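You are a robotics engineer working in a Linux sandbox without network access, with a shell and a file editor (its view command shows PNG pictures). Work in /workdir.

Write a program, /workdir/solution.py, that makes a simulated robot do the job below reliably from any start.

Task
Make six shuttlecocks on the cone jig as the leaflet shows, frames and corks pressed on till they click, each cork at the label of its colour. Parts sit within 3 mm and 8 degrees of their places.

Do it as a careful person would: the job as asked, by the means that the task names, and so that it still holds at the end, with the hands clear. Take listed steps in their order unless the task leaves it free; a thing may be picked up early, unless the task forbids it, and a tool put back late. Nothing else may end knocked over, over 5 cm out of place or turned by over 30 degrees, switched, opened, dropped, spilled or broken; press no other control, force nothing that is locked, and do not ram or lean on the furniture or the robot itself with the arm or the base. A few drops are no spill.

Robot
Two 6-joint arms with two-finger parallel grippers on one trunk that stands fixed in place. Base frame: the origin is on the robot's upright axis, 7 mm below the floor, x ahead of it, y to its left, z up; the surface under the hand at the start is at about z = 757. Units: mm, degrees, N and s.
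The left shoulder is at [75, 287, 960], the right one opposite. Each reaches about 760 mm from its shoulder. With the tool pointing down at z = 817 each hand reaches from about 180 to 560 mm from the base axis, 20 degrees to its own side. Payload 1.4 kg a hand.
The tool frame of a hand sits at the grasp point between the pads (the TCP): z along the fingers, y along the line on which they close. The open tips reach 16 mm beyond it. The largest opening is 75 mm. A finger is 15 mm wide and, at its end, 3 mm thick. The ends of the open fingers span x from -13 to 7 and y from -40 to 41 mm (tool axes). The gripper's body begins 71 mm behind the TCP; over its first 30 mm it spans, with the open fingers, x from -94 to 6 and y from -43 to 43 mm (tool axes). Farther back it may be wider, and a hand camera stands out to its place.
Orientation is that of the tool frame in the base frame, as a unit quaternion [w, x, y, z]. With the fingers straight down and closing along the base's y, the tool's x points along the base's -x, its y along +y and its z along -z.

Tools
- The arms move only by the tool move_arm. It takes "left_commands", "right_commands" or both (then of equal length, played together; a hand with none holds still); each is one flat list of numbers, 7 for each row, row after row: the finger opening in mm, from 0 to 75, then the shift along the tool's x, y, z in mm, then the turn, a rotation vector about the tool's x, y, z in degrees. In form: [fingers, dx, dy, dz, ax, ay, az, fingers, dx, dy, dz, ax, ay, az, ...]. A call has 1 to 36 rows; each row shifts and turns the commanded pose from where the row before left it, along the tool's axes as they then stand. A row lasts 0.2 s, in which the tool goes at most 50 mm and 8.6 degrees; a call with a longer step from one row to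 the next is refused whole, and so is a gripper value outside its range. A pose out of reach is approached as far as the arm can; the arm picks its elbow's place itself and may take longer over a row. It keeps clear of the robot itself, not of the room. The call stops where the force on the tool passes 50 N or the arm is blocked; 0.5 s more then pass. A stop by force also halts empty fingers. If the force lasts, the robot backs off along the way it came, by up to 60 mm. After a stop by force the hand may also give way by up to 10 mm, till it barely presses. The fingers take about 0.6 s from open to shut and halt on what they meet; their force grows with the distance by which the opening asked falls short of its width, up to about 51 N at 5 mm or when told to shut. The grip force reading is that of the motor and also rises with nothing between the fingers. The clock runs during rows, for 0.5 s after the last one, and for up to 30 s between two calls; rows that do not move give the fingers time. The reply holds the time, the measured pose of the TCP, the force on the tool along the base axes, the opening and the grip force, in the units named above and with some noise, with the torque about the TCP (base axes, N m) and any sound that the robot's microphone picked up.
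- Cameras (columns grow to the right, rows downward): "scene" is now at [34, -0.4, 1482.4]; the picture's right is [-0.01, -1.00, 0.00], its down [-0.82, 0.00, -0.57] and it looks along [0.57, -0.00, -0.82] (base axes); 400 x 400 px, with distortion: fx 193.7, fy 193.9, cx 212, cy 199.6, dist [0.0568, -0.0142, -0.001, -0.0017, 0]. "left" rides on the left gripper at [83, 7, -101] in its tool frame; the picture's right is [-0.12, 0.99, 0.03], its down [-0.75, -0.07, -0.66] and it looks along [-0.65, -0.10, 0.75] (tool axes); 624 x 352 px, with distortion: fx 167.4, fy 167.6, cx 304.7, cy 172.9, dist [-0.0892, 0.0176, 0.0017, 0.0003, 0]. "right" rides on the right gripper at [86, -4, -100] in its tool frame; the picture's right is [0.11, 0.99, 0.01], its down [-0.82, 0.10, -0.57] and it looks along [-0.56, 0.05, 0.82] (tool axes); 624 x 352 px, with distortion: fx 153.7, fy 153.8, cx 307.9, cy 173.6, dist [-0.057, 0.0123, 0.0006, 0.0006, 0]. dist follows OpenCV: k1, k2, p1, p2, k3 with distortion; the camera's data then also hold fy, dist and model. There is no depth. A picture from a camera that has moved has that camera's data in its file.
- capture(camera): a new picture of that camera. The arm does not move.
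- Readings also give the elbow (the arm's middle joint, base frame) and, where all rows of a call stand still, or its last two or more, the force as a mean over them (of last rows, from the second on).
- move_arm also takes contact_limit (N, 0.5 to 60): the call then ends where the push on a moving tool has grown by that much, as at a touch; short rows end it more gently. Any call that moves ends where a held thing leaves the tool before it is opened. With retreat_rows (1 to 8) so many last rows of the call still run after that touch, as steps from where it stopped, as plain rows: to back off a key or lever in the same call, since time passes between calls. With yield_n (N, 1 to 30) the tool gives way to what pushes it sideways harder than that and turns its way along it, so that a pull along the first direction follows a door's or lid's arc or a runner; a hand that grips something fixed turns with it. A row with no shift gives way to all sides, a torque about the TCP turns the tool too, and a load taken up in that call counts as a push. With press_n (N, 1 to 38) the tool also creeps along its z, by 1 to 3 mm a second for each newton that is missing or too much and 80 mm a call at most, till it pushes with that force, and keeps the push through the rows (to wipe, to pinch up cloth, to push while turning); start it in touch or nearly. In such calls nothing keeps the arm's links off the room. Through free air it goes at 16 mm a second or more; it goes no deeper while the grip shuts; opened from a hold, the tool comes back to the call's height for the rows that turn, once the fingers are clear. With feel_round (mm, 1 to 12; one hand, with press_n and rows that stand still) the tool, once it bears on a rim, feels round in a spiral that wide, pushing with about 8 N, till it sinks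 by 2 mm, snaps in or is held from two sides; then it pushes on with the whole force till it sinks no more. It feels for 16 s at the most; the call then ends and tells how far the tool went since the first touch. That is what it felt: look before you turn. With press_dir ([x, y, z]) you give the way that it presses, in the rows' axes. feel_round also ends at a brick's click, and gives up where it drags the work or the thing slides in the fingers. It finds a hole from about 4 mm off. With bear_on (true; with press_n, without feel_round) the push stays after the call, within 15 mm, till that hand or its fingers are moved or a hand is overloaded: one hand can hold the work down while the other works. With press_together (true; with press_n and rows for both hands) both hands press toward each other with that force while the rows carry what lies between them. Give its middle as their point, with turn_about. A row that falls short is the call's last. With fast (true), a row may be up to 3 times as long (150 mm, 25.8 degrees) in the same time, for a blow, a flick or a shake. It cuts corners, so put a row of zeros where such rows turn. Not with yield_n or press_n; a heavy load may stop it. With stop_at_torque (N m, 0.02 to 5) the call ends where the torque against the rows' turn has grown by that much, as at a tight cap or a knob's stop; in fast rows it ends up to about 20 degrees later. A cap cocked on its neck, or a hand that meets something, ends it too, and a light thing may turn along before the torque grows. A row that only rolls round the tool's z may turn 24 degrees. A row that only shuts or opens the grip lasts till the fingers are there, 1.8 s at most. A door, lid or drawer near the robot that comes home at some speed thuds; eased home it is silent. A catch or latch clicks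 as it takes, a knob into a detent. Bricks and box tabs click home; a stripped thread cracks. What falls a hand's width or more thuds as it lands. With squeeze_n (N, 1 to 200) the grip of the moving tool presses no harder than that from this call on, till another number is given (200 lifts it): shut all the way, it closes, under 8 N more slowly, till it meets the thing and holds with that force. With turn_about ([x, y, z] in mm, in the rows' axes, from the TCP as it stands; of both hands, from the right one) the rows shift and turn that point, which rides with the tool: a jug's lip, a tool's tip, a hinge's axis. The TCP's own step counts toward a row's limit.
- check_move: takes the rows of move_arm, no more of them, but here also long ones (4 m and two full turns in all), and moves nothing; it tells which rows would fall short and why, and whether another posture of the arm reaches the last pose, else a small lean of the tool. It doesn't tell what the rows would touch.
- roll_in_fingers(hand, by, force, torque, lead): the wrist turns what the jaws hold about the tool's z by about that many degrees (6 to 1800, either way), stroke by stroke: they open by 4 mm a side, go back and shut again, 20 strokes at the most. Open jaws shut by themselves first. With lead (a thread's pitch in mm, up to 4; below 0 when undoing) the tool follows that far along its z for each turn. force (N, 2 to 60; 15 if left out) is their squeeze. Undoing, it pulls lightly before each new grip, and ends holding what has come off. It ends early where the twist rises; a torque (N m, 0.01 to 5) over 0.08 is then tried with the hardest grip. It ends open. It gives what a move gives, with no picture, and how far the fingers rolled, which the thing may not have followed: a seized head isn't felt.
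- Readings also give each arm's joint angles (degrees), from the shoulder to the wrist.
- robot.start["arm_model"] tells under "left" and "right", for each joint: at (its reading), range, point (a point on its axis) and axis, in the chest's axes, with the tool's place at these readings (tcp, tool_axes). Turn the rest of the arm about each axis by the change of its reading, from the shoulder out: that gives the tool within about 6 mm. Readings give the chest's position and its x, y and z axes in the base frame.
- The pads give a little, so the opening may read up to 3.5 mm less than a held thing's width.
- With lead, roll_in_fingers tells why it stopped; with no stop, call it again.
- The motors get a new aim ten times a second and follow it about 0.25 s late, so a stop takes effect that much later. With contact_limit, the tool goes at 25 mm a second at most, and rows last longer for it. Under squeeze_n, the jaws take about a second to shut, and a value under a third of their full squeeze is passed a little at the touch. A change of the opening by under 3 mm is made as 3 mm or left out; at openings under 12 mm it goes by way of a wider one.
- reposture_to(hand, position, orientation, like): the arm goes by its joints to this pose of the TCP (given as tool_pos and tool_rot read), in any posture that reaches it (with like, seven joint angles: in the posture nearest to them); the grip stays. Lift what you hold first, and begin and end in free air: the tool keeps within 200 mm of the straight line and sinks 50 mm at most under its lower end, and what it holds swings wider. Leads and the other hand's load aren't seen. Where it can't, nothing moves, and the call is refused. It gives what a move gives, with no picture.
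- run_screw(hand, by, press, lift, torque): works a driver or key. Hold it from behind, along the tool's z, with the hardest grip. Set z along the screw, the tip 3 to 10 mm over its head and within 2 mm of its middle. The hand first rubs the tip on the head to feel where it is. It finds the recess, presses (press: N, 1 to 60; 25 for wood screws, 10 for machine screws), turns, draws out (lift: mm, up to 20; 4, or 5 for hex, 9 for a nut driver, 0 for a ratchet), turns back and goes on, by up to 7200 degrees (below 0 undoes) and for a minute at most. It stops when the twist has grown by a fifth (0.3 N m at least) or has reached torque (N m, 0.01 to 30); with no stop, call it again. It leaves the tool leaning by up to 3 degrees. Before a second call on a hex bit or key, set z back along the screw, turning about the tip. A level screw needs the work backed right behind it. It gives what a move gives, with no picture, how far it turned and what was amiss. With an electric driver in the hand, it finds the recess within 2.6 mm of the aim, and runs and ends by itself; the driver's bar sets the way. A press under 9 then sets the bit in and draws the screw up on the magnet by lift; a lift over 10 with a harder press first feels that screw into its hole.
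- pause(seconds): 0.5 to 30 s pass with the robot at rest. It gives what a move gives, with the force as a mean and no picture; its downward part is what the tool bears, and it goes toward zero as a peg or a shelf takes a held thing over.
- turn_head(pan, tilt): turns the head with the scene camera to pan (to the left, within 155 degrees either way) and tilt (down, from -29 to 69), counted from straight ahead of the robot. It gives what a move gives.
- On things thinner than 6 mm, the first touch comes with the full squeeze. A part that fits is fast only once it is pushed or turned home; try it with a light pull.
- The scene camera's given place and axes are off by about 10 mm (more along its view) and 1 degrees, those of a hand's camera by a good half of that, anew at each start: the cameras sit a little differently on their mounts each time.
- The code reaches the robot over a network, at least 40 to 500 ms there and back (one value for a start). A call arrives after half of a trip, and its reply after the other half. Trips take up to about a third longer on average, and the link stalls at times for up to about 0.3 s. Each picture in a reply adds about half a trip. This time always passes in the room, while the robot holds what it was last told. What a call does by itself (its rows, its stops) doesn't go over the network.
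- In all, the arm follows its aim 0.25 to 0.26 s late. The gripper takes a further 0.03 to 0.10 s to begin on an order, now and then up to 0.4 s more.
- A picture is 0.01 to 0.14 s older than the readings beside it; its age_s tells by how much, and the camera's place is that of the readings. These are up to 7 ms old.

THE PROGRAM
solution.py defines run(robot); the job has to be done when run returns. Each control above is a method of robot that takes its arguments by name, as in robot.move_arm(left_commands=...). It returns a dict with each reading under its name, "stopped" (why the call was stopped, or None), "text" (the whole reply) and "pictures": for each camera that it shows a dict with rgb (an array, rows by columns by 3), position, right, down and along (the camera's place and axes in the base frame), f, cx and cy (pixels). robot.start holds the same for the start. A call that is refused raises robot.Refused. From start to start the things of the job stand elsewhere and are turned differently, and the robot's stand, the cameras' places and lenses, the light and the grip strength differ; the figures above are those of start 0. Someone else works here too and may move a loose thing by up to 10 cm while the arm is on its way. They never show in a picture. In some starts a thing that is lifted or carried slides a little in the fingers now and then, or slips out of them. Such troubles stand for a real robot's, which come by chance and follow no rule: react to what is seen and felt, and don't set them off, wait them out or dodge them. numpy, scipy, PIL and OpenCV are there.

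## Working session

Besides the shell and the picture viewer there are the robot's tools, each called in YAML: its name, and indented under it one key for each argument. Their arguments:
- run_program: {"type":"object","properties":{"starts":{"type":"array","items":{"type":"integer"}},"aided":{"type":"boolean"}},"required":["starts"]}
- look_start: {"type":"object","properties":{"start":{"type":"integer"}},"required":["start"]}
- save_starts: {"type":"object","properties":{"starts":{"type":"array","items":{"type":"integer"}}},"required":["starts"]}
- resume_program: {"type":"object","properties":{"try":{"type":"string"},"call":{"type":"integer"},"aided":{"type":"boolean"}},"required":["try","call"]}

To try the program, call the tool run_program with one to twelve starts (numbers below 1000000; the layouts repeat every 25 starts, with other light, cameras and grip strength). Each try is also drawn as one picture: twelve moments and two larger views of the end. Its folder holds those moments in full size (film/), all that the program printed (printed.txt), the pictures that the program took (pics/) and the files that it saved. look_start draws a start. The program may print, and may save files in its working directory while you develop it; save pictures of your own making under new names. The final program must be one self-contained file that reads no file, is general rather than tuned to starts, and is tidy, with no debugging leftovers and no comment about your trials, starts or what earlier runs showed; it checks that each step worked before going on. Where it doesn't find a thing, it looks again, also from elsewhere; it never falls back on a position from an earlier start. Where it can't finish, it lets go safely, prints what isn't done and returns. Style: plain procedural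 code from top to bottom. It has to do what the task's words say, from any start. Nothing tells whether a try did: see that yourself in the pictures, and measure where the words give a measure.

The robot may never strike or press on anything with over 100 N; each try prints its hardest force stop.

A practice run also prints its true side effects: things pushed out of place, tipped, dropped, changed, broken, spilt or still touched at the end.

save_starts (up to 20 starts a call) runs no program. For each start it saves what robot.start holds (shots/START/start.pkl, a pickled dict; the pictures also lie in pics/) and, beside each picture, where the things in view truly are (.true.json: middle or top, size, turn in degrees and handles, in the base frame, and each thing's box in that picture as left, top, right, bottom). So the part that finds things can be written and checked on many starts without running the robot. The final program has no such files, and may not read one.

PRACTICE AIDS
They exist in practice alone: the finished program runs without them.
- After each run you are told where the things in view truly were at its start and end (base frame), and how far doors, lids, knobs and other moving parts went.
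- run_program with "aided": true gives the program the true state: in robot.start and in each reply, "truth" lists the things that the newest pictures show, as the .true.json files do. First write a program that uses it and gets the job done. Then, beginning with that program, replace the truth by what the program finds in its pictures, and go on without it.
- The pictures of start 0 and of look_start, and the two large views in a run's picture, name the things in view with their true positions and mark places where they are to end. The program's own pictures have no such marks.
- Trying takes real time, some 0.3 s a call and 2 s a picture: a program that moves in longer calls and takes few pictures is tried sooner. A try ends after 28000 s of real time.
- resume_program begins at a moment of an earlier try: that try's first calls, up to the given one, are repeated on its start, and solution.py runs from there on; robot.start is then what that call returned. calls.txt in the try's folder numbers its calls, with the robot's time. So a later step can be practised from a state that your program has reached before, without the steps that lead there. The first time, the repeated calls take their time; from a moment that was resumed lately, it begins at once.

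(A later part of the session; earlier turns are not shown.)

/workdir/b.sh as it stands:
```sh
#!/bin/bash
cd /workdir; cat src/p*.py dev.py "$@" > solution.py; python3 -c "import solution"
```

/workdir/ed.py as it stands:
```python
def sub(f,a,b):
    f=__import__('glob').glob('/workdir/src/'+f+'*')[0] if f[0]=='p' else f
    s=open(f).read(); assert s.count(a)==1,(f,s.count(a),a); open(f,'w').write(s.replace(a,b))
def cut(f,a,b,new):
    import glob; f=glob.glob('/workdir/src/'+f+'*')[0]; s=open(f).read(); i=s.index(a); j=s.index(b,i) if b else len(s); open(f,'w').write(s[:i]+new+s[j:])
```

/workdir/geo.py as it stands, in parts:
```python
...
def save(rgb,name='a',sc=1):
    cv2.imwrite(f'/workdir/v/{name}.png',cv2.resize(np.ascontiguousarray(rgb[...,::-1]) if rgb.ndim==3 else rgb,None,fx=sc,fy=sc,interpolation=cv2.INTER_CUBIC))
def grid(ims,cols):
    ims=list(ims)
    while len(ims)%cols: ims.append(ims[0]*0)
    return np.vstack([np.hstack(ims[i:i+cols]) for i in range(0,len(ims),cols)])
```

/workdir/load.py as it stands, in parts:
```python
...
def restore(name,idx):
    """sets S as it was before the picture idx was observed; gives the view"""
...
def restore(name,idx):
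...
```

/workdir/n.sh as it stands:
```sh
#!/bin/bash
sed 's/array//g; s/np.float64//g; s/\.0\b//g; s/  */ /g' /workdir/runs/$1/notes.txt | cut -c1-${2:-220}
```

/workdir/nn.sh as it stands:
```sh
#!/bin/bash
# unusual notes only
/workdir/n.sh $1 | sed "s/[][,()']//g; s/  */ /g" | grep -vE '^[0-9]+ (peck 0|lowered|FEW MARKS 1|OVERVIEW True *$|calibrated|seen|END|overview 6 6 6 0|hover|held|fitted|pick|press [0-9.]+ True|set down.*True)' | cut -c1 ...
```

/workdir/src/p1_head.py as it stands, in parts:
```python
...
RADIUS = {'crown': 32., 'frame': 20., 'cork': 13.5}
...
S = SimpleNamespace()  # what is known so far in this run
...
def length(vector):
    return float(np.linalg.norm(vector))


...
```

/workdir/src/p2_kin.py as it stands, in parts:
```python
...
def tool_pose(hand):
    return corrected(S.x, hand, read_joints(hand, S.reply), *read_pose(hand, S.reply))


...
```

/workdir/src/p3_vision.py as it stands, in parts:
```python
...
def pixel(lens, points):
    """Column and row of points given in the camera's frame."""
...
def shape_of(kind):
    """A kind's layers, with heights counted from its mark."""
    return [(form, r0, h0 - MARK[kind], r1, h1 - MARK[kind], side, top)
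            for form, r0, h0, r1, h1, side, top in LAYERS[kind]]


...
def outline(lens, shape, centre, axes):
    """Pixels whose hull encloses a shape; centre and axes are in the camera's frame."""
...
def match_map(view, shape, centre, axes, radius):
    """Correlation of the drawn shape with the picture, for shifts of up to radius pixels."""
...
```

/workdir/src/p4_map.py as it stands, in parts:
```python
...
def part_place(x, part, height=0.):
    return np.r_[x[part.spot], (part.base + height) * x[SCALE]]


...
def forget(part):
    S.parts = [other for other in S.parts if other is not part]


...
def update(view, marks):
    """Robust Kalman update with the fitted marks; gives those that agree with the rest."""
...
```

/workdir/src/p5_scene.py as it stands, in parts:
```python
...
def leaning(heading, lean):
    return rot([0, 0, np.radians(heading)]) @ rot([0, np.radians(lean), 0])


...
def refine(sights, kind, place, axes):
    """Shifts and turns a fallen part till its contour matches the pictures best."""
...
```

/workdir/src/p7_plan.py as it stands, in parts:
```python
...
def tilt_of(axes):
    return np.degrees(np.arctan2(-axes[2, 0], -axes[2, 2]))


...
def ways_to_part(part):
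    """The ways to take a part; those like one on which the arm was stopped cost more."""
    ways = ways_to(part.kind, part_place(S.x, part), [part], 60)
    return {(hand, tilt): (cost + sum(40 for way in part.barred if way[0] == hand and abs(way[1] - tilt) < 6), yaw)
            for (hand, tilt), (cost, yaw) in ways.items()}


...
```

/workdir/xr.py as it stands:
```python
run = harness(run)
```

View /workdir/v/a.png

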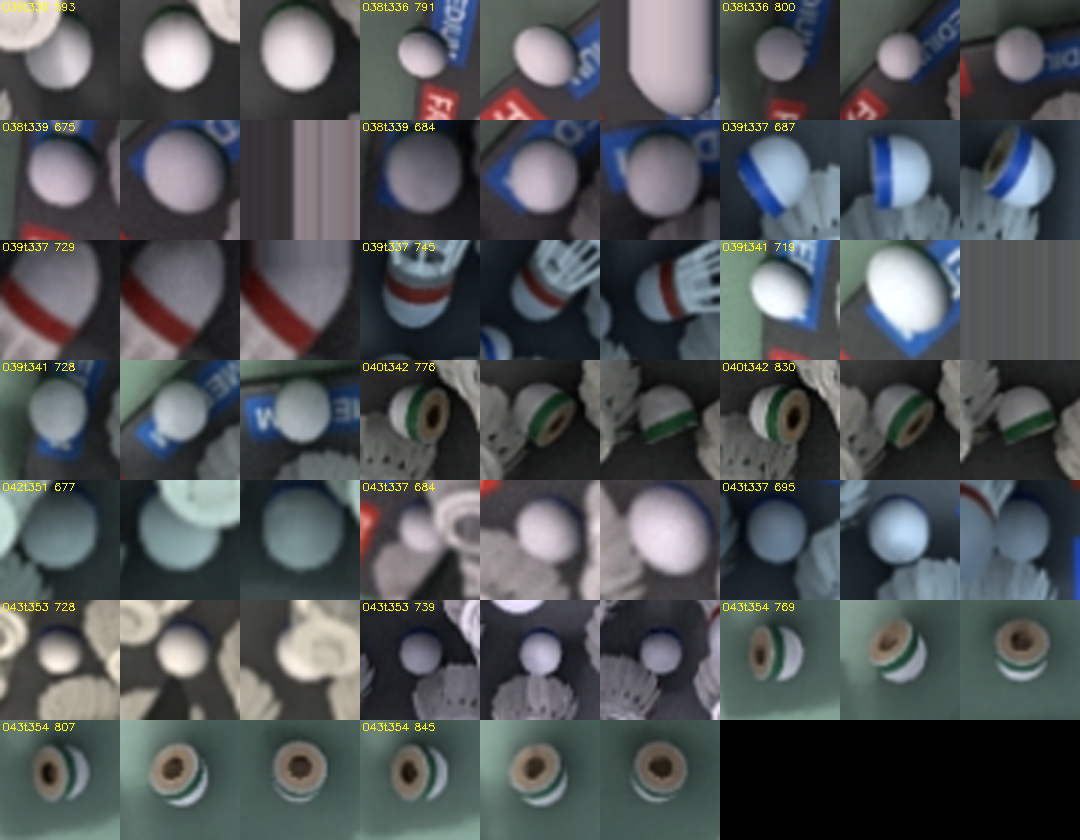

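```bash
cd /workdir && sed -n '/^def capture/,/^def camera_pose/p' src/p4_map.py && cat > t95.py <<'EOF'
from load import *
import time
data=pickle.load(open('v/corks.pkl','rb'))
def cork_match(sights, place, axes):
    return sum(match_map(s.view, shape_of('cork'), (place - s.eye) @ s.axes, s.axes.T @ axes, 3).max() for s in sights)/len(sights)
out=[]
for n,i,p,vs,st in data:
    vars(S).update(st); sights=[]
    for v,x,s in vs: s.view=v; sights.append(s)
    t=time.time()
    opts=[(cork_match(sights,p,leaning(h,l)),l,h) for l,step in ((0,360),(90,15),(110,15),(130,20),(150,30),(180,360)) for h in range(0,360,step)]
    b=max(opts); print(n,i,p,'up %.2f'%opts[0][0],'best %.2f'%b[0],b[1:],'%.1fs'%(time.time()-t))
    for s in sights:
        c=(p-s.eye)@s.axes; u=pixel(s.lens,c); A=s.axes.T@leaning(b[2],b[1])
        im=cv2.resize(cv2.getRectSubPix(np.uint8(np.clip(s.view.rgb,0,255)),(40,40),tuple(map(float,u))),None,fx=3,fy=3,interpolation=cv2.INTER_CUBIC)
        o=(outline(s.lens,shape_of('cork'),c,A)[:16]-u+20)*3
        cv2.polylines(im,[np.int32(o)],True,(255,0,0),1); out.append(im)
save(grid(out,9))
EOF
python3 t95.py
```

```text
def capture(camera):
    picture = S.robot.capture(camera=camera)['pictures'][camera]
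    if camera not in S.lens:
        S.lens[camera] = make_lens(picture)
    rgb = np.asarray(picture['rgb'], np.float32)
    chroma = rgb - rgb.mean(2, keepdims=True)
    view = SimpleNamespace(camera=camera, lens=S.lens[camera], rgb=rgb, chroma=chroma,
                           bright=detail(rgb[..., 0], 4), vivid=detail(np.linalg.norm(chroma, axis=2), 4),
                           place=np.array(picture['position'], float), axes=camera_axes(picture))
    if camera in HANDS:
        view.joints, view.opening = read_joints(camera, S.reply), S.reply[camera + '_opening']
    return view


def camera_pose(x, view):
038_start335 593 [515.6  57.4  28.7] up 0.67 best 0.67 (0, 0) 0.2s
038_start336 791 [414.5  50.   26. ] up 0.70 best 0.74 (90, 75) 0.2s
038_start336 800 [414.6  50.6  27. ] up 0.88 best 0.88 (0, 0) 0.2s
038_start339 675 [418.8  58.   28.3] up 0.49 best 0.52 (90, 75) 0.1s
038_start339 684 [416.8  58.2  28.2] up 0.79 best 0.79 (0, 0) 0.2s
039_start337 687 [470.9  -5.5  27.3] up 0.35 best 0.71 (90, 120) 0.2s
039_start337 729 [438.3 -29.3  19.1] up 0.36 best 0.41 (110, 105) 0.2s
039_start337 745 [444.  -20.2  25.4] up 0.41 best 0.52 (90, 0) 0.2s
039_start341 719 [440.6  14.4  22.8] up 0.47 best 0.53 (90, 60) 0.1s
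039_start341 728 [442.   17.7  26.6] up 0.80 best 0.80 (0, 0) 0.2s
040_start342 776 [505.3  99.5  27.7] up 0.47 best 0.73 (130, 220) 0.2s
040_start342 830 [504.  100.5  27.9] up 0.47 best 0.74 (130, 220) 0.2s
042_start351 677 [468.7 -33.8  27.6] up 0.56 best 0.60 (90, 225) 0.2s
043_start337 684 [395.6  -9.   29.6] up 0.56 best 0.58 (90, 90) 0.2s
043_start337 695 [397.   -7.4  25.8] up 0.64 best 0.64 (0, 0) 0.2s
043_start353 728 [471.6 -11.2  24.5] up 0.70 best 0.70 (90, 135) 0.2s
043_start353 739 [470.7  -8.3  27.1] up 0.80 best 0.80 (0, 0) 0.2s
043_start354 769 [339.1  89.8  15.4] up 0.40 best 0.81 (110, 345) 0.2s
043_start354 807 [317.7  78.9  19.6] up 0.49 best 0.72 (130, 340) 0.2s
043_start354 845 [317.7  81.4  18.5] up 0.44 best 0.66 (130, 340) 0.2s
```

View /workdir/v/a.png

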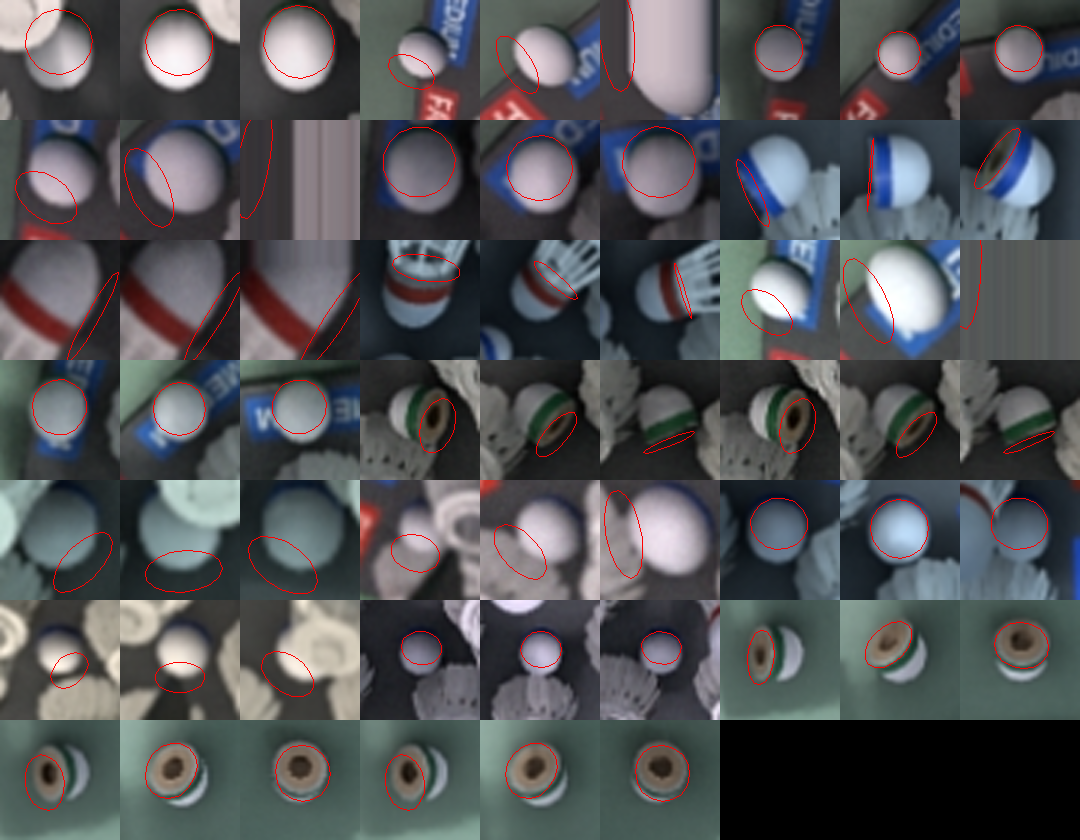

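```bash
cd /workdir && cat > e23.py <<'EOF'
from ed import sub, cut
sub('p5', "    return SimpleNamespace(lens=view.lens, eye=eye, axes=axes, slopes=slopes)\n",
    "    return SimpleNamespace(lens=view.lens, bright=view.bright, eye=eye, axes=axes, slopes=slopes)\n")
sub('p5', '''def find_fallen(sights, kind, around, reach):
''', '''def cork_axes(sights, place):
    """Which way a fallen cork points: its contour hardly tells, but its stripe does."""
    def likeness(axes):
        return .1 * (axes[2, 2] > .9) + np.mean([
            match_map(sight, shape_of('cork'), (place - sight.eye) @ sight.axes, sight.axes.T @ axes, 3).max()
            for sight in sights])

    return max((leaning(*angles) for angles in product(range(0, 360, 15), (0, 90, 110, 130, 150, 170))), key=likeness)


def find_fallen(sights, kind, around, reach):
''')
sub('p5', '''    return max((refine(sights, kind, place, axes) for _, place, axes in options[:12]), key=lambda fallen: fallen.score)
''', '''    best = max((refine(sights, kind, place, axes) for _, place, axes in options[:12]), key=lambda fallen: fallen.score)
    if kind == 'cork':
        best.axes = cork_axes(sights, best.place)
    return best
''')
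sub('p1', "'frame': 30, 'cork': 30}", "'frame': 30, 'cork': 42}")
EOF
python3 e23.py; ls runs/043_start355/film | tail -4; grep -n "sights_of\|find_fallen" src/*.py; cat > t96.py <<'EOF'
from load import *
n='043_start355'; ids=restore(n,None)
ims=[]
for i in (567,578):
    for j in [j for j in ids if j<=i][-3:][:2]:
        v=restore(n,j); ims.append(np.uint8(v.rgb))
save(grid(ims,2))
EOF
python3 t96.py
```

```text
08_2091s.png
09_2473s.png
10_2739s.png
11_2801s.png
src/p5_scene.py:246:def find_fallen(sights, kind, around, reach):
src/p8_job.py:194:def sights_of(place):
src/p8_job.py:453:        fallen = find_fallen(sights_of(place), kind, place, reach)
src/p8_job.py:456:            fallen = find_fallen(sights_of(fallen.place), kind, fallen.place, 30)
```

View /workdir/v/a.png

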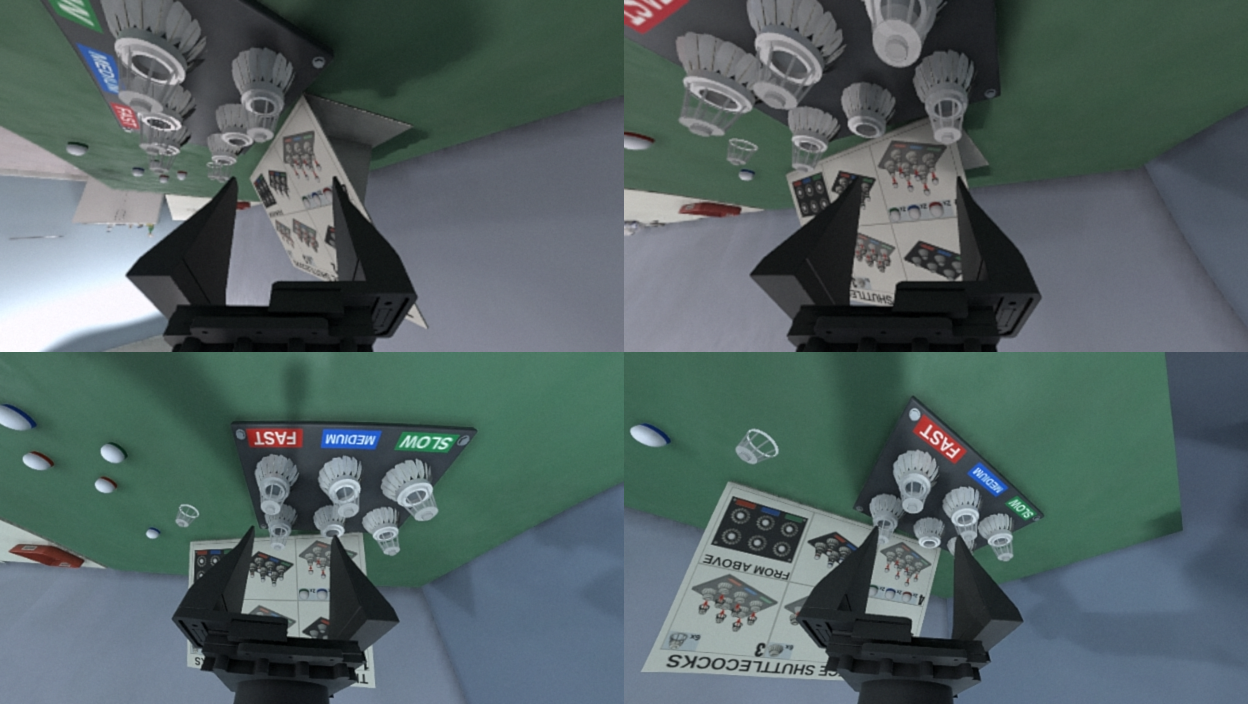

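```bash
cd /workdir && ./nn.sh 043_start355 150 | awk '$1<600' | grep -v "FALLEN\|TAKE" | paste -sd';' ; cat > t96.py <<'EOF'
from load import *
def say(*a): print('   ',*a)
n='043_start355'; ids=restore(n,None)
ims=[]
for i in (169,366,538,592,670):
    j=[j for j in ids if j<=i][-1]; v=restore(n,j)
    print(j,v.camera,'strays',[s[:2].round() for s in S.strays],[(p.kind,S.x[p.spot].round(),p.failures,p.misses) for p in S.parts if S.x[p.spot][0]>560 and S.x[p.spot][1]<-150], S.leaflet.foot.round(), S.leaflet.half_width)
    if i==169:
        ims.append(np.uint8(v.rgb)); print(tool_pose(v.camera)[0], tilt_of(tool_pose(v.camera)[1]))
    if i>500:
        for p in S.parts:
            if p.kind=='frame': print(ways_to_part(p))
save(grid(ims,1))
EOF
python3 t96.py
```

```text
30 NOT THERE crown 413.2 107.8;79 IDENTIFIED crown crown 760.1 310.7 764.8 310.1;81 FEW MARKS 0 False;87 HELD UNFIT 0.24 0. 0.1 -0.7;112 STOP staged drop 5;112 LOST crown staged drop 5;120 overview 3 6 6 0;153 SLID 7.50;158 set down 480. -260. 29.2 False;161 overview 4 5 8 0;161 INSPECT cork 617. -291.9 0 8;165 IDENTIFIED cork frame 617.1 -291.9 603.3 -286.7;166 INSPECT cork 586.8 -278.2 3 7;169 IDENTIFIED cork frame 586.8 -278.2 602.7 -286.5;169 NOT THERE frame 602.9 -286.6;172 overview 4 6 6 1;175 NOT THERE crown 481.1 -257. ;178 overview 3 6 6 2;222 SLID 6.25;230 overview 4 6 6 1;355 STOP staged drop 4;355 LOST frame staged drop 4;363 overview 0 5 6 1;366 NOT THERE frame 408.9 32.4;369 overview 0 4 6 2;413 overview 0 5 6 1;478 STOP staged drop 1;478 LOST frame staged drop 1;485 SEEN -45.00 95.00 1 None 1;488 overview 0 3 6 1;538 NO WAY frame 604.5 -284.4;538 NO WAY frame 604.5 -284.4;538 NO WAY frame 604.5 -284.4;538 NO WAY frame 604.5 -284.4;592 overview 0 1 6 1;592 SEARCH frame;596 overview 0 1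 6 0
169 right strays [] [('cork', array([ 670., -424.]), 0, 0), ('frame', array([ 592., -231.]), 0, 0), ('cork', array([ 587., -278.]), 0, 0), ('frame', array([ 603., -287.]), 0, 0)] [ 692. -136.    0.] 210.0
[ 584.60848709 -277.47196247   72.59830696] 15.856316029695808
366 left strays [array([ 603., -287.])] [('cork', array([ 670., -423.]), 0, 0), ('frame', array([ 604., -285.]), 0, 0)] [ 692. -136.    0.] 210.0
538 right strays [array([ 603., -287.])] [('cork', array([ 671., -422.]), 0, 0), ('frame', array([ 605., -284.]), 0, 0)] [ 692. -136.    0.] 210.0
{}
592 scene strays [array([ 603., -287.])] [('cork', array([ 671., -422.]), 0, 0), ('frame', array([ 605., -284.]), 4, 0)] [ 692. -136.    0.] 210.0
{}
670 scene strays [] [('cork', array([ 670., -424.]), 0, 0), ('frame', array([ 604., -285.]), 4, 0)] [ 692. -136.    0.] 210.0
{('right', 16): (np.float64(7.496628077115103), np.float64(1.5536268374086422)), ('right', 20): (np.float64(0.7941551610090783), np.float64(1.5536268374086422)), ('right', 24): (1.6666666666666667, np.float64(1.5536268374086422)), ('right', 28): (3.2666666666666666, np.float64(1.5536268374086422)), ('right', 32): (5.4, np.float64(1.5536268374086422)), ('right', 36): (8.066666666666666, np.float64(1.5536268374086422)), ('right', 40): (11.266666666666667, np.float64(1.5536268374086422)), ('right', 44): (15.0, np.float64(1.5536268374086422)), ('right', 48): (19.266666666666666, np.float64(1.5536268374086422)), ('right', 52): (np.float64(26.106190911045037), np.float64(1.5536268374086422)), ('right', 56): (32.65, np.float64(-13.446373162591359)), ('right', 60): (38.71666666666667, np.float64(-13.446373162591359))}
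```

View /workdir/v/a.png

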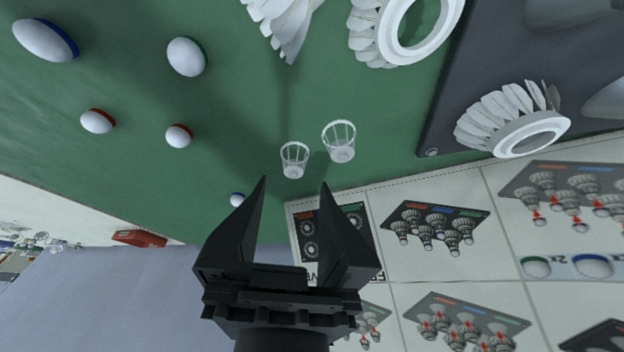

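```bash
cd /workdir && cat > e24.py <<'EOF'
from ed import sub, cut
sub('p8', """    forget(part)
    S.strays.append(part_place(S.x, part))
""", """    forget(part)
    if not any(other.known and length(S.x[other.spot] - S.x[part.spot]) < RADIUS[other.kind] for other in S.parts):
        S.strays.append(part_place(S.x, part))
""")
sub('p8', """        usable = [part for part in S.parts if part.kind == kind and part.failures < 4]
""", """        usable = [part for part in S.parts if part.kind == kind and part.failures < 4 + searches]
""")
EOF
python3 e24.py; sed -i 's/if not any(other.known and length(S.x\[other.spot\] - S.x\[part.spot\]) < RADIUS\[other.kind\] for other in S.parts):/if all(length(S.x[other.spot] - S.x[part.spot]) > RADIUS[other.kind] for other in S.parts):/' src/p8_job.py; grep -n "S.strays.append" -B3 -A3 src/p8_job.py
cat > xdrop2.py <<'EOF'
DROP_AT = {"crown": (4,), "frame": (3,), "cork": (1, 3, 5, 7)}
EOF
./b.sh xdrop.py xdrop2.py xr.py && echo built
```

```text
158-    say('NOT THERE', part.kind, S.x[part.spot])
159-    forget(part)
160-    if all(length(S.x[other.spot] - S.x[part.spot]) > RADIUS[other.kind] for other in S.parts):
161:        S.strays.append(part_place(S.x, part))
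162-    S.stale = S.amiss = True
163-    return False
164-
built
```

run_program:
  starts: [354,356,357,358,359,360]
  aided: true

```text
start 354: the program ran to its end; ended at 1839 s after 832 calls; force stops 0; side effects: batch cork was dropped, not set down; picture: runs/044_start354/film.png
truly, at the start (base frame, mm): feather crown middle [342.0, 232.0, 769.0], turned -137.0 degrees; feather crown middle [434.0, 405.0, 769.0], turned 128.0 degrees; feather crown middle [623.0, -128.0, 769.0], turned -147.0 degrees; feather crown middle [529.0, -233.0, 769.0], turned 124.0 degrees; feather crown middle [500.0, 261.0, 769.0], turned 160.0 degrees; feather crown middle [641.0, 205.0, 769.0], turned 84.0 degrees; nylon frame middle [322.0, -76.0, 769.0], turned -96.0 degrees; green-striped cork middle [417.0, -258.0, 761.0], turned -12.0 degrees; nylon frame middle [303.0, -152.0, 769.0], turned -116.0 degrees; green-striped cork middle [357.0, -312.0, 761.0], turned 9.0 degrees; nylon frame middle [398.0, -93.0, 769.0], turned 178.0 degrees; blue-striped cork middle [593.0, -252.0, 761.0], turned -17.0 degrees; nylon frame middle [448.0, -111.0, 769.0], turned -39.0 degrees; blue-striped cork middle [698.0, -297.0, 761.0], turned -3.0 degrees; nylon frame middle [316.0, 44.0, 769.0], turned -56.0 degrees; red-striped cork middle [528.0, -315.0, 761.0], turned -171.0 degrees
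truly, at the end (base frame, mm): feather crown middle [469.0, 173.0, 782.0], turned -142.0 degrees; feather crown middle [467.0, 83.0, 782.0], turned 84.0 degrees; feather crown middle [547.0, -9.0, 782.0], turned -133.0 degrees; feather crown middle [463.0, -6.0, 782.0], turned 150.0 degrees; feather crown middle [554.0, 170.0, 782.0], turned 150.0 degrees; feather crown middle [551.0, 81.0, 782.0], turned 71.0 degrees; nylon frame middle [551.0, 81.0, 816.0], turned -66.0 degrees; green-striped cork middle [554.0, 170.0, 841.0], turned 64.0 degrees; nylon frame middle [469.0, 173.0, 816.0], turned -70.0 degrees; green-striped cork middle [469.0, 173.0, 841.0], turned 91.0 degrees; nylon frame middle [554.0, 170.0, 816.0], turned -146.0 degrees; blue-striped cork middle [467.0, 83.0, 841.0], turned 21.0 degrees; nylon frame middle [463.0, -6.0, 816.0], turned -31.0 degrees; blue-striped cork middle [513.0, 12.0, 773.0], turned -10.0 degrees; nylon frame middle [467.0, 83.0, 816.0], turned -40.0 degrees; red-striped cork middle [463.0, -6.0, 841.0], turned -133.0 degrees
Not done: the far cone at the blue label lacks its cork.
Not done: the far cone at the red label lacks its frame, cork.

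start 356: the program ran to its end; ended at 2690 s after 1195 calls; force stops 0; side effects: none; picture: runs/044_start356/film.png
truly, at the start (base frame, mm): feather crown middle [344.0, -229.0, 764.0], turned -80.0 degrees; feather crown middle [330.0, 277.0, 764.0], turned -169.0 degrees; feather crown middle [408.0, 246.0, 764.0], turned -140.0 degrees; feather crown middle [442.0, 348.0, 764.0], turned 11.0 degrees; feather crown middle [516.0, 305.0, 764.0], turned -144.0 degrees; feather crown middle [471.0, -198.0, 764.0], turned -158.0 degrees; nylon frame middle [275.0, -27.0, 765.0], turned 143.0 degrees; green-striped cork middle [498.0, -313.0, 756.0], turned -125.0 degrees; nylon frame middle [303.0, -133.0, 765.0], turned -94.0 degrees; green-striped cork middle [336.0, -367.0, 756.0], turned 103.0 degrees; nylon frame middle [403.0, -144.0, 765.0], turned -67.0 degrees; blue-striped cork middle [422.0, -317.0, 756.0], turned 162.0 degrees; nylon frame middle [326.0, 103.0, 765.0], turned 160.0 degrees; blue-striped cork middle [634.0, -322.0, 756.0], turned 151.0 degrees; nylon frame middle [553.0, -151.0, 765.0], turned -148.0 degrees; red-striped cork middle [499.0, -491.0, 756.0], turned 43.0 degrees
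truly, at the end (base frame, mm): feather crown middle [524.0, -64.0, 779.0], turned -145.0 degrees; feather crown middle [531.0, 29.0, 779.0], turned 165.0 degrees; feather crown middle [450.0, 129.0, 779.0], turned -155.0 degrees; feather crown middle [538.0, 123.0, 779.0], turned -22.0 degrees; feather crown middle [444.0, 36.0, 779.0], turned 152.0 degrees; feather crown middle [436.0, -57.0, 779.0], turned -140.0 degrees; nylon frame middle [444.0, 36.0, 814.0], turned 133.0 degrees; green-striped cork middle [450.0, 129.0, 840.0], turned -46.0 degrees; nylon frame middle [450.0, 129.0, 814.0], turned -58.0 degrees; green-striped cork middle [538.0, 123.0, 840.0], turned -132.0 degrees; nylon frame middle [524.0, -64.0, 814.0], turned -62.0 degrees; blue-striped cork middle [531.0, 29.0, 840.0], turned -161.0 degrees; nylon frame middle [538.0, 123.0, 814.0], turned 172.0 degrees; blue-striped cork middle [486.0, -247.0, 756.0], turned -80.0 degrees; nylon frame middle [436.0, -57.0, 814.0], turned -132.0 degrees; red-striped cork middle [436.0, -57.0, 840.0], turned 98.0 degrees
Not done: the near cone at the blue label lacks its cork.

start 357: the program ran to its end; ended at 2393 s after 1039 calls; force stops 0; side effects: none; picture: runs/044_start357/film.png
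truly, at the start (base frame, mm): feather crown middle [327.0, 18.0, 766.0], turned 135.0 degrees; feather crown middle [321.0, 347.0, 766.0], turned 77.0 degrees; feather crown middle [428.0, 268.0, 766.0], turned -28.0 degrees; feather crown middle [419.0, -197.0, 766.0], turned -16.0 degrees; feather crown middle [624.0, 238.0, 766.0], turned -16.0 degrees; feather crown middle [720.0, 374.0, 766.0], turned -126.0 degrees; nylon frame middle [361.0, -95.0, 766.0], turned -6.0 degrees; green-striped cork middle [298.0, -349.0, 758.0], turned 13.0 degrees; nylon frame middle [311.0, -170.0, 766.0], turned -126.0 degrees; green-striped cork middle [484.0, -401.0, 758.0], turned -143.0 degrees; nylon frame middle [466.0, -149.0, 766.0], turned -4.0 degrees; blue-striped cork middle [402.0, -319.0, 758.0], turned 136.0 degrees; nylon frame middle [537.0, 306.0, 766.0], turned 166.0 degrees; blue-striped cork middle [509.0, -279.0, 758.0], turned -127.0 degrees; nylon frame middle [558.0, -132.0, 766.0], turned -18.0 degrees; red-striped cork middle [352.0, -417.0, 758.0], turned 17.0 degrees
truly, at the end (base frame, mm): feather crown middle [561.0, 147.0, 780.0], turned 166.0 degrees; feather crown middle [471.0, 59.0, 780.0], turned 49.0 degrees; feather crown middle [474.0, 150.0, 780.0], turned -48.0 degrees; feather crown middle [468.0, -32.0, 780.0], turned -6.0 degrees; feather crown middle [557.0, 56.0, 780.0], turned -34.0 degrees; feather crown middle [554.0, -34.0, 780.0], turned 159.0 degrees; nylon frame middle [474.0, 150.0, 814.0], turned 27.0 degrees; green-striped cork middle [474.0, 150.0, 840.0], turned 100.0 degrees; nylon frame middle [561.0, 147.0, 814.0], turned -82.0 degrees; green-striped cork middle [514.0, 68.0, 769.0], turned -75.0 degrees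; nylon frame middle [554.0, -34.0, 814.0], turned 4.0 degrees; blue-striped cork middle [471.0, 59.0, 840.0], turned 180.0 degrees; nylon frame middle [557.0, 56.0, 814.0], turned 141.0 degrees; blue-striped cork middle [557.0, 56.0, 840.0], turned -57.0 degrees; nylon frame middle [471.0, 59.0, 814.0], turned 2.0 degrees; red-striped cork middle [468.0, -32.0, 840.0], turned 42.0 degrees
Not done: the far cone at the green label lacks its cork.

start 358: the program ran to its end; ended at 2872 s after 1205 calls; force stops 4, the hardest at 50 N; side effects: batch cork on the floor; batch cork was dropped, not set down; picture: runs/044_start358/film.png
truly, at the start (base frame, mm): feather crown middle [444.0, -273.0, 778.0], turned -176.0 degrees; feather crown middle [405.0, 347.0, 778.0], turned -39.0 degrees; feather crown middle [328.0, 69.0, 778.0], turned 41.0 degrees; feather crown middle [540.0, 309.0, 778.0], turned -31.0 degrees; feather crown middle [647.0, 186.0, 778.0], turned 149.0 degrees; feather crown middle [409.0, 212.0, 778.0], turned -91.0 degrees; nylon frame middle [303.0, -225.0, 778.0], turned -99.0 degrees; green-striped cork middle [283.0, -295.0, 769.0], turned -158.0 degrees; nylon frame middle [368.0, -292.0, 778.0], turned -16.0 degrees; green-striped cork middle [321.0, -545.0, 769.0], turned 9.0 degrees; nylon frame middle [332.0, -168.0, 778.0], turned -102.0 degrees; blue-striped cork middle [380.0, -436.0, 769.0], turned 17.0 degrees; nylon frame middle [334.0, -59.0, 778.0], turned -71.0 degrees; blue-striped cork middle [290.0, -424.0, 769.0], turned -49.0 degrees; nylon frame middle [613.0, -296.0, 778.0], turned -163.0 degrees; red-striped cork middle [418.0, -361.0, 769.0], turned 123.0 degrees
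truly, at the end (base frame, mm): feather crown middle [433.0, -114.0, 793.0], turned -153.0 degrees; feather crown middle [551.0, 76.0, 793.0], turned -70.0 degrees; feather crown middle [529.0, -124.0, 793.0], turned 6.0 degrees; feather crown middle [445.0, -14.0, 793.0], turned -80.0 degrees; feather crown middle [539.0, -25.0, 793.0], turned 130.0 degrees; feather crown middle [457.0, 86.0, 793.0], turned -104.0 degrees; nylon frame middle [433.0, -114.0, 832.0], turned -87.0 degrees; green-striped cork middle [-240.0, 143.0, 21.0], turned 41.0 degrees; nylon frame middle [529.0, -124.0, 832.0], turned 5.0 degrees; green-striped cork middle [457.0, 86.0, 860.0], turned 98.0 degrees; nylon frame middle [551.0, 76.0, 832.0], turned -68.0 degrees; blue-striped cork middle [539.0, -25.0, 860.0], turned 71.0 degrees; nylon frame middle [539.0, -25.0, 832.0], turned -81.0 degrees; blue-striped cork middle [445.0, -14.0, 860.0], turned 4.0 degrees; nylon frame middle [457.0, 86.0, 832.0], turned -65.0 degrees; red-striped cork middle [447.0, -328.0, 769.0], turned 129.0 degrees
Not done: the far cone at the green label lacks its cork.
Not done: the far cone at the red label lacks its frame, cork.

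start 359: the program ran to its end; ended at 1785 s after 795 calls; force stops 0; side effects: none; picture: runs/044_start359/film.png
truly, at the start (base frame, mm): feather crown middle [290.0, -154.0, 770.0], turned 32.0 degrees; feather crown middle [353.0, 319.0, 770.0], turned 171.0 degrees; feather crown middle [556.0, 183.0, 770.0], turned 94.0 degrees; feather crown middle [467.0, 323.0, 770.0], turned -31.0 degrees; feather crown middle [450.0, -304.0, 770.0], turned 142.0 degrees; feather crown middle [669.0, 317.0, 770.0], turned -117.0 degrees; nylon frame middle [272.0, -34.0, 770.0], turned -68.0 degrees; green-striped cork middle [574.0, -368.0, 762.0], turned -45.0 degrees; nylon frame middle [326.0, 228.0, 770.0], turned 121.0 degrees; green-striped cork middle [516.0, -332.0, 762.0], turned -109.0 degrees; nylon frame middle [429.0, -159.0, 770.0], turned -88.0 degrees; blue-striped cork middle [578.0, -414.0, 762.0], turned 37.0 degrees; nylon frame middle [441.0, 242.0, 770.0], turned -4.0 degrees; blue-striped cork middle [326.0, -356.0, 762.0], turned 96.0 degrees; nylon frame middle [550.0, -188.0, 770.0], turned -109.0 degrees; red-striped cork middle [238.0, -350.0, 762.0], turned 136.0 degrees
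truly, at the end (base frame, mm): feather crown middle [508.0, -96.0, 783.0], turned 21.0 degrees; feather crown middle [530.0, 82.0, 783.0], turned 143.0 degrees; feather crown middle [446.0, 92.0, 783.0], turned 79.0 degrees; feather crown middle [435.0, 3.0, 783.0], turned -76.0 degrees; feather crown middle [424.0, -86.0, 783.0], turned 171.0 degrees; feather crown middle [519.0, -7.0, 783.0], turned 167.0 degrees; nylon frame middle [508.0, -96.0, 817.0], turned -94.0 degrees; green-striped cork middle [530.0, 82.0, 842.0], turned 43.0 degrees; nylon frame middle [446.0, 92.0, 817.0], turned 107.0 degrees; green-striped cork middle [446.0, 92.0, 842.0], turned -60.0 degrees; nylon frame middle [519.0, -7.0, 817.0], turned -76.0 degrees; blue-striped cork middle [519.0, -7.0, 842.0], turned 64.0 degrees; nylon frame middle [530.0, 82.0, 817.0], turned -20.0 degrees; blue-striped cork middle [435.0, 3.0, 842.0], turned 147.0 degrees; nylon frame middle [435.0, 3.0, 817.0], turned 60.0 degrees; red-striped cork middle [508.0, -96.0, 842.0], turned 176.0 degrees

start 360: the program ran to its end; ended at 2061 s after 927 calls; force stops 0; side effects: none; picture: runs/044_start360/film.png
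truly, at the start (base frame, mm): feather crown middle [342.0, 79.0, 769.0], turned -45.0 degrees; feather crown middle [697.0, -304.0, 769.0], turned -63.0 degrees; feather crown middle [537.0, 240.0, 769.0], turned 14.0 degrees; feather crown middle [642.0, 209.0, 769.0], turned 118.0 degrees; feather crown middle [671.0, -177.0, 769.0], turned 27.0 degrees; feather crown middle [363.0, 214.0, 769.0], turned 56.0 degrees; nylon frame middle [306.0, -156.0, 769.0], turned -113.0 degrees; green-striped cork middle [540.0, -363.0, 760.0], turned 23.0 degrees; nylon frame middle [370.0, -195.0, 769.0], turned -13.0 degrees; green-striped cork middle [313.0, -384.0, 760.0], turned 24.0 degrees; nylon frame middle [467.0, -189.0, 769.0], turned -78.0 degrees; blue-striped cork middle [444.0, -410.0, 760.0], turned 52.0 degrees; nylon frame middle [493.0, -278.0, 769.0], turned -45.0 degrees; blue-striped cork middle [602.0, -393.0, 760.0], turned 175.0 degrees; nylon frame middle [323.0, -62.0, 769.0], turned -133.0 degrees; red-striped cork middle [384.0, -362.0, 760.0], turned 38.0 degrees
truly, at the end (base frame, mm): feather crown middle [473.0, 10.0, 784.0], turned -41.0 degrees; feather crown middle [558.0, -94.0, 784.0], turned -33.0 degrees; feather crown middle [465.0, -87.0, 784.0], turned -87.0 degrees; feather crown middle [573.0, 101.0, 784.0], turned 103.0 degrees; feather crown middle [566.0, 3.0, 784.0], turned 41.0 degrees; feather crown middle [482.0, 109.0, 784.0], turned 48.0 degrees; nylon frame middle [473.0, 10.0, 821.0], turned -86.0 degrees; green-striped cork middle [573.0, 101.0, 848.0], turned 107.0 degrees; nylon frame middle [566.0, 3.0, 821.0], turned 132.0 degrees; green-striped cork middle [482.0, 109.0, 848.0], turned 119.0 degrees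; nylon frame middle [558.0, -94.0, 821.0], turned -63.0 degrees; blue-striped cork middle [473.0, 10.0, 848.0], turned 104.0 degrees; nylon frame middle [465.0, -87.0, 821.0], turned -20.0 degrees; blue-striped cork middle [566.0, 3.0, 848.0], turned -145.0 degrees; nylon frame middle [482.0, 109.0, 821.0], turned -103.0 degrees; red-striped cork middle [465.0, -87.0, 848.0], turned 77.0 degrees
Not done: the far cone at the red label lacks its cork.
```

```bash
cd /workdir && cp -r src old/src044; for n in 354 356 357 358 360; do echo "== $n"; ./nn.sh 044_start$n 90 | grep -E "^[0-9]+ (FALLEN|TAKE|NO GRIP|LOST|NOT THERE|set down|HELD BACK|REACH|BAD|SEARCH|REFIT|STOP [^s]|STOP stopped|NO WAY)" | awk '!($2 ~ /FALLEN/ && $4<0.33)' | sed -E 's/([0-9]{2,})\.[0-9]*/\1/g; s/ staged drop//; s/(TAKE [a-z]+ [^ ]+ [^ ]+) [^ ]+ ([^ ]+ [^ ]+) .*/\1 \2/' | head -48 | cut -c1-60 | paste -sd';' | sed 's/  */ /g'; done
```

```text
== 354
122 LOST crown 3;265 LOST frame 7;396 SEARCH frame;432 SEARCH frame;436 SEARCH frame;502 LOST cork 3;579 LOST cork 9;624 LOST cork 2;682 LOST cork 2;727 SEARCH cork;733 SEARCH cork;737 SEARCH cork;751 SEARCH frame;787 SEARCH frame;791 SEARCH frame;795 SEARCH cork;799 SEARCH cork;807 NOT THERE frame 655 61;810 SEARCH cork
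== 356
56 BAD WIDTH 56 False;112 LOST crown 13;129 FALLEN? crown 0.50 474 -34 54 -69 9.2 71;140 FALLEN crown 0.51 491 -33 16 0.8 8.7 -99;147 TAKE right 49 -22 -32 61;157 set down 480 -400 30 False;163 NOT THERE crown 483 -425;175 FALLEN? crown 0.72 461 -428 21 -26 -91 -30;186 TAKE right -47 -87 52 39;338 LOST frame 10;350 REFIT frame;460 LOST cork 12;511 LOST cork 4;529 NOT THERE cork 690 -269;542 FALLEN? cork 0.53 691 -267 15 19 74 -64;553 TAKE right 32 -75 -8 27;564 set down 520 -220 14 False;656 LOST cork 10;672 FALLEN? cork 0.36 498 56 28 47 81 -34;681 FALLEN cork 0.51 496 57 29 47 81 -34;692 TAKE left 33 -91 -36 25;750 LOST cork 8;795 FALLEN cork 0.33 390 -36 13 0. 0. 100;858 SEARCH cork;1088 BAD WIDTH 27 True;1098 BAD WIDTH 27 True
== 357
125 LOST crown 8;161 NOT THERE crown 516 274;177 FALLEN? crown 0.76 489 261 5.4 6.3 1. -99;184 TAKE left 51 -0.57 -32 60;194 set down 340 20 29 False;228 BAD WIDTH 53 False;233 NOT THERE crown 319 14;245 FALLEN? crown 0.75 308 9.4 20 -91 -23 -32;250 HELD BACK -1.6 9.9 17;258 TAKE right 37 -24 -36 43;368 LOST frame 2;498 LOST cork 5;590 LOST cork 10;607 FALLEN? cork 0.33 430 139 14 -94 0. -34;627 FALLEN? cork 0.34 428 138 21 0. 0. 100;638 FALLEN cork 0.33 423 142 14 -94 0. -34;701 LOST cork 5;744 FALLEN? cork 0.33 428 138 21 0. 0. 100;755 FALLEN cork 0.33 423 141 11 -94 0. -34;798 LOST cork 7;830 FALLEN cork 0.33 423 141 12 -94 0. -34;841 FALLEN? cork 0.33 428 138 21 0. 0. 100;907 SEARCH cork;931 FALLEN cork 0.33 422 144 18 -94 0. -34;943 FALLEN? cork 0.33 428 138 21 96 -25 0. ;957 SEARCH cork;961 SEARCH cork;969 SEARCH cork;1005 FALLEN? cork 0.34 428 137 21 0. 0. 100;1019 SEARCH cork;1023 SEARCH cork
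== 358
110 LOST crown 5;267 LOST frame 4;279 NOT THERE frame 616 -278;291 FALLEN? frame 0.72 620 -281 15 71 -67 -21;298 TAKE right 13 -48 16 39;309 set down 520 -320 21 False;315 NOT THERE frame 517 -314;322 NOT THERE cork 654 -278;334 FALLEN? frame 0.79 513 -308 16 8.5 96 -25;336 HELD BACK 6.2 -0.9 21;340 STOP stopped in row 34 right hand: the force on the tool;342 HELD BACK 1.3 -2.3 11;342 TAKE right -29 81 52 35;352 NOT THERE frame 517 -312;364 FALLEN? frame 0.80 514 -307 17 8.3 96 -25;372 TAKE right -28 84 52 44;380 NOT THERE cork 435 362;402 NOT THERE frame 517 -312 ;414 FALLEN? frame 0.56 433 364 18 94 -25 -22;424 TAKE left -28 -31 52 35;428 HELD BACK 18 2.8 20;431 HELD BACK 16 0.3 20;434 HELD BACK 18 -2.1 20;516 NOT THERE frame 465 286;522 NOT THERE crown 446 274;534 FALLEN? frame 0.80 513 -308 17 7.9 96 -26;543 TAKE right -28 84 52 26;593 LOST cork 3;672 LOST cork 6;720 LOST cork 6;733 NOT THERE cork 363 -383 ;780 LOST cork 9;826 SEARCH cork;835 NOT THERE cork 493 312;842 SEARCH cork;851 NOT THERE cork 495 308;854 SEARCH cork;915 REFIT frame;994 STOP stopped in row 14 right hand: the force on the tool;996 HELD BACK 5.7 0.1 28;1001 STOP stopped in row 18 right hand: the force on the too;1003 HELD BACK 9.4 1.9 28;1008 HELD BACK -0.3 -0.1 13;1010 HELD BACK 2.5 -0.6 28;1028 REFIT frame;1103 STOP stopped in row 14 right hand: the force on the too;1105 HELD BACK 6.7 0.7 28;1110 HELD BACK 3.6 1.1 14
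== 360
36 NOT THERE crown 638 207;54 BAD WIDTH 59 False;154 LOST crown 7;177 FALLEN? crown 0.48 545 49 34 85 -43 -29;186 FALLEN crown 0.61 545 50 33 83 -43 -33;196 TAKE right -4.37 -75 8 52;207 set down 520 -420 32 False;240 NOT THERE crown 525 -416;256 FALLEN? crown 0.61 521 -386 22 30 88 -36;263 TAKE right -19 81 52 42;273 set down 320 80 18 False;397 LOST frame 8;408 NOT THERE frame 271 45;420 FALLEN? frame 0.92 276 42 15 93 -29 -19;432 TAKE right -32 -72 52 26;567 LOST cork 14;595 FALLEN? cork 0.38 636 -18 15 0. 0. 100;604 FALLEN cork 0.39 630 -19 19 0. 0. 100;614 TAKE right 44 33 44 28;705 LOST cork 1;760 LOST cork 6;811 LOST cork 2;870 SEARCH cork;881 SEARCH cork;887 SEARCH cork;898 SEARCH cork;904 SEARCH cork;908 SEARCH cork
```

```bash
cd /workdir && ./n.sh 044_start356 | sed "s/[][,()']//g; s/  */ /g" | awk '$1>745' | grep -v "hover\|held\|FALLEN\| seen" | cut -c1-70 | paste -sd';' | cut -c1-3300; echo; echo; ./n.sh 044_start358 | sed "s/[][,()']//g; s/  */ /g" | awk '$1>850 && $1<1030' | grep -v "hover\|held\|FALLEN\| seen" | cut -c1-70 | paste -sd';' | cut -c1-2200
```

```text
750 STOP staged drop 8;750 LOST cork staged drop 8;757 SEEN -45.00 -95.00 2 1 2;757 OVERVIEW True ;760 overview 0 1 1 0;760 INSPECT frame 514.7 -284.9 0 1;763 IDENTIFIED frame cork 508.5 -291.6 524.5 -291. ;795 OVERVIEW True ;798 overview 0 1 1 0;798 INSPECT frame 514.2 -285.1 0 1;801 IDENTIFIED frame cork 507.7 -291.7 523.9 -291. ;810 pick cork left 12 298.6 -62.4 off -0. 1.3 -0. ;820 peck 0 -0.6 -0.9 1.8;826 press 24.00 True -2.6 2.4 -7.3 0.99 -0.44 23.32 0.00 None;829 fitted cork -45.00 95.00;837 FEW MARKS 1 False;838 pick cork right 12 523.1 -291. off -1.4 -0.7 -1.2;848 peck 0 -0.5 0.5 1.5;854 press 24.00 True -3. -1. -7.6 2.08 1.57 23.85 0.00 None;857 fitted cork -45.00 -95.00;858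 SEARCH cork;863 OVERVIEW True ;864 overview 0 0 1 0;864 INSPECT cork 503.6 -265.4 0 1;868 IDENTIFIED cork cork 500.6 -253.9 496. -254.2;872 IDENTIFIED cork cork 501.2 -252.6 496.1 -253.6;875 pick cork right 16 501.6 -252.5 off -1.5 -0.8 -1.5;885 peck 0 0.5 -0. 5.8;891 peck 1 -0.1 0.3 5.4;895 peck 2 1.9 0.4 5.8;899 peck 3 -2.9 1.2 5.1;905 peck 4 1. 2. 5.7;909 peck 5 -2.8 -0. 4.8;913 peck 6 -3.1 1.4 3.5;924 press 39.00 False -13.6 -8.2 -21.2 -0.43 1.35 37 0.00 None;930 peck 7 0.6 0.1 5.1;934 peck 8 2.8 0.5 5.4;938 peck 9 -5.5 0.9 2.3;940 press 10.00 False -20.9 -18. -41.8 -2.04 -1.66 1 0.00 None;946 peck 10 2.7 1. 5.1;954 peck 11 -4. -1.4 4.1;958 peck 12 -4.9 3. 2.7;969 press 39.00 False -11.9 -8.4 -20.5 -1.03 0.12 36.6 0.00 None;974 FEW MARKS 1 True;976 lowered -1.8 0.1 0.3;979 set down 500. -260. 0. True;985 SEEN -45.00 0.00 2 None 2;991 IDENTIFIED cork cork 494.4 -256.9 490.1 -257.3;994 pick cork right 16 495.5 -256.3 off -2.1 -0.1 -1.5;1004 peck 0 -0.5 0.2 4.8;1008 peck 1 0.2 0.5 5.2;1012 peck 2 1.5 -0.2 5. ;1016 peck 3 -3. 0.2 4.5;1022 peck 4 0.7 1.2 4.8;1026 peck 5 -4.2 -2. 3.4;1028 press 10.00 False -21.3 -18.9 -42.7 1.49 1.54 0.18 0.00 None;1034 peck 6 -3.5 2. 2. ;1035 press 5.00 False -9.5 -8.1 -9.8 1.34 1.33 2.55 0.00 None;1045 peck 7 1.1 -1.2 5.1;1053 peck 8 3.2 0.2 5.2;1059 peck 9 -6. 0. 2.9;1061 press 10.00 False -20.6 -17.6 -39.5 1.99 2.36 -0.04 0.00 None;1066 FEW MARKS 1 True;1068 lowered -1.9 0.3 0.2;1071 set down 500. -260. 0. True;1077 SEEN -45.00 0.00 2 None 2;1086 pick cork right 16 498.5 -251.4 off -1.5 0.2 -1.3;1088 BAD WIDTH 27.50 True;1096 pick cork right 16 499.2 -249.3 off -0.9 -1.7 -1. ;1098 BAD WIDTH 27.50 True;1108 pick cork right 16 499.4 -247. off -0.5 -0.7 -1.3;1118 peck 0 -1.2 -0.7 4.7;1122 peck 1 -3.9 -0.7 2.8;1133 press 39.00 False -12.3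 -8.1 -21.1 0.73 -0.53 36.87 0.00 None;1139 peck 2 0.4 -0.2 4.5;1145 peck 3 -4.1 0.1 2.8;1152 press 27.00 False -39.7 -31. -76.6 0.9 1.42 12.34 0.00 None;1158 peck 4 -3. 0.9 -0.1;1169 press 39.00 False -15.3 -13. -19.2 -3.09 1.24 38.51 0.00 None;1176 lowered -0.6 -0.1 -0. ;1179 set down 500. -240. 0. True;1185 SEEN -45.00 0.00 2 None 2;1189 END 2693.19 246.94


851 NOT THERE cork 495.4 308.7;851 OVERVIEW True ;854 overview 1 0 1 1;854 SEARCH cork;857 OVERVIEW True ;858 overview 1 0 1 0;871 pick crown left 12 444.3 278.5 off -0.6 1.4 0.1;880 lowered 0.3 1. 0.1;883 set down 300. 20. 0. True;892 pick crown right 12 300.4 20.1 off 0.5 -0.8 0. ;906 peck 0 -0.8 -0.5 -0.4;908 fitted crown 45.00 -95.00;915 SEEN 45.00 -95.00 1 2 2 2;915 REFIT frame;921 pick frame right 16 524. -142.8 off -1.7 -0.1 -2.5;931 peck 0 -0.6 0.8 1.4;942 press 39.00 False -7.5 0.1 -15. 2.65 0.68 38.44 0.00 None;952 peck 1 -1.5 0.6 1.1;963 press 39.00 False -7.7 0. -14.7 4.27 1.51 38.78 0.00 None;971 peck 2 0.9 -0.3 7. ;979 peck 3 -1.7 -0. 0.9;990 press 39.00 False -7. 0. -15. -3.19 -1.3 37.62 0.00 None;994 STOP stopped in row 14 right hand: the force on the tool passed it;996 HELD BACK 5.7 0.1 28.7;997 lowered 5.4 -0. 36.2;1001 STOP stopped in row 18 right hand: the force on the tool passed i;1003 HELD BACK 9.4 1.9 28.4;1004 lowered 9.2 1.2 36.3;1008 HELD BACK -0.3 -0.1 13.6;1009 FEW MARKS 1 True;1010 HELD BACK 2.5 -0.6 28.6;1011 lowered 3.6 -0.4 36.7;1018 lowered -0.2 -0.4 -1.6;1021 set down 524. -142.8 55.8 True;1028 SEEN 45.00 -95.00 1 2 2 2;1028 REFIT frame
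```

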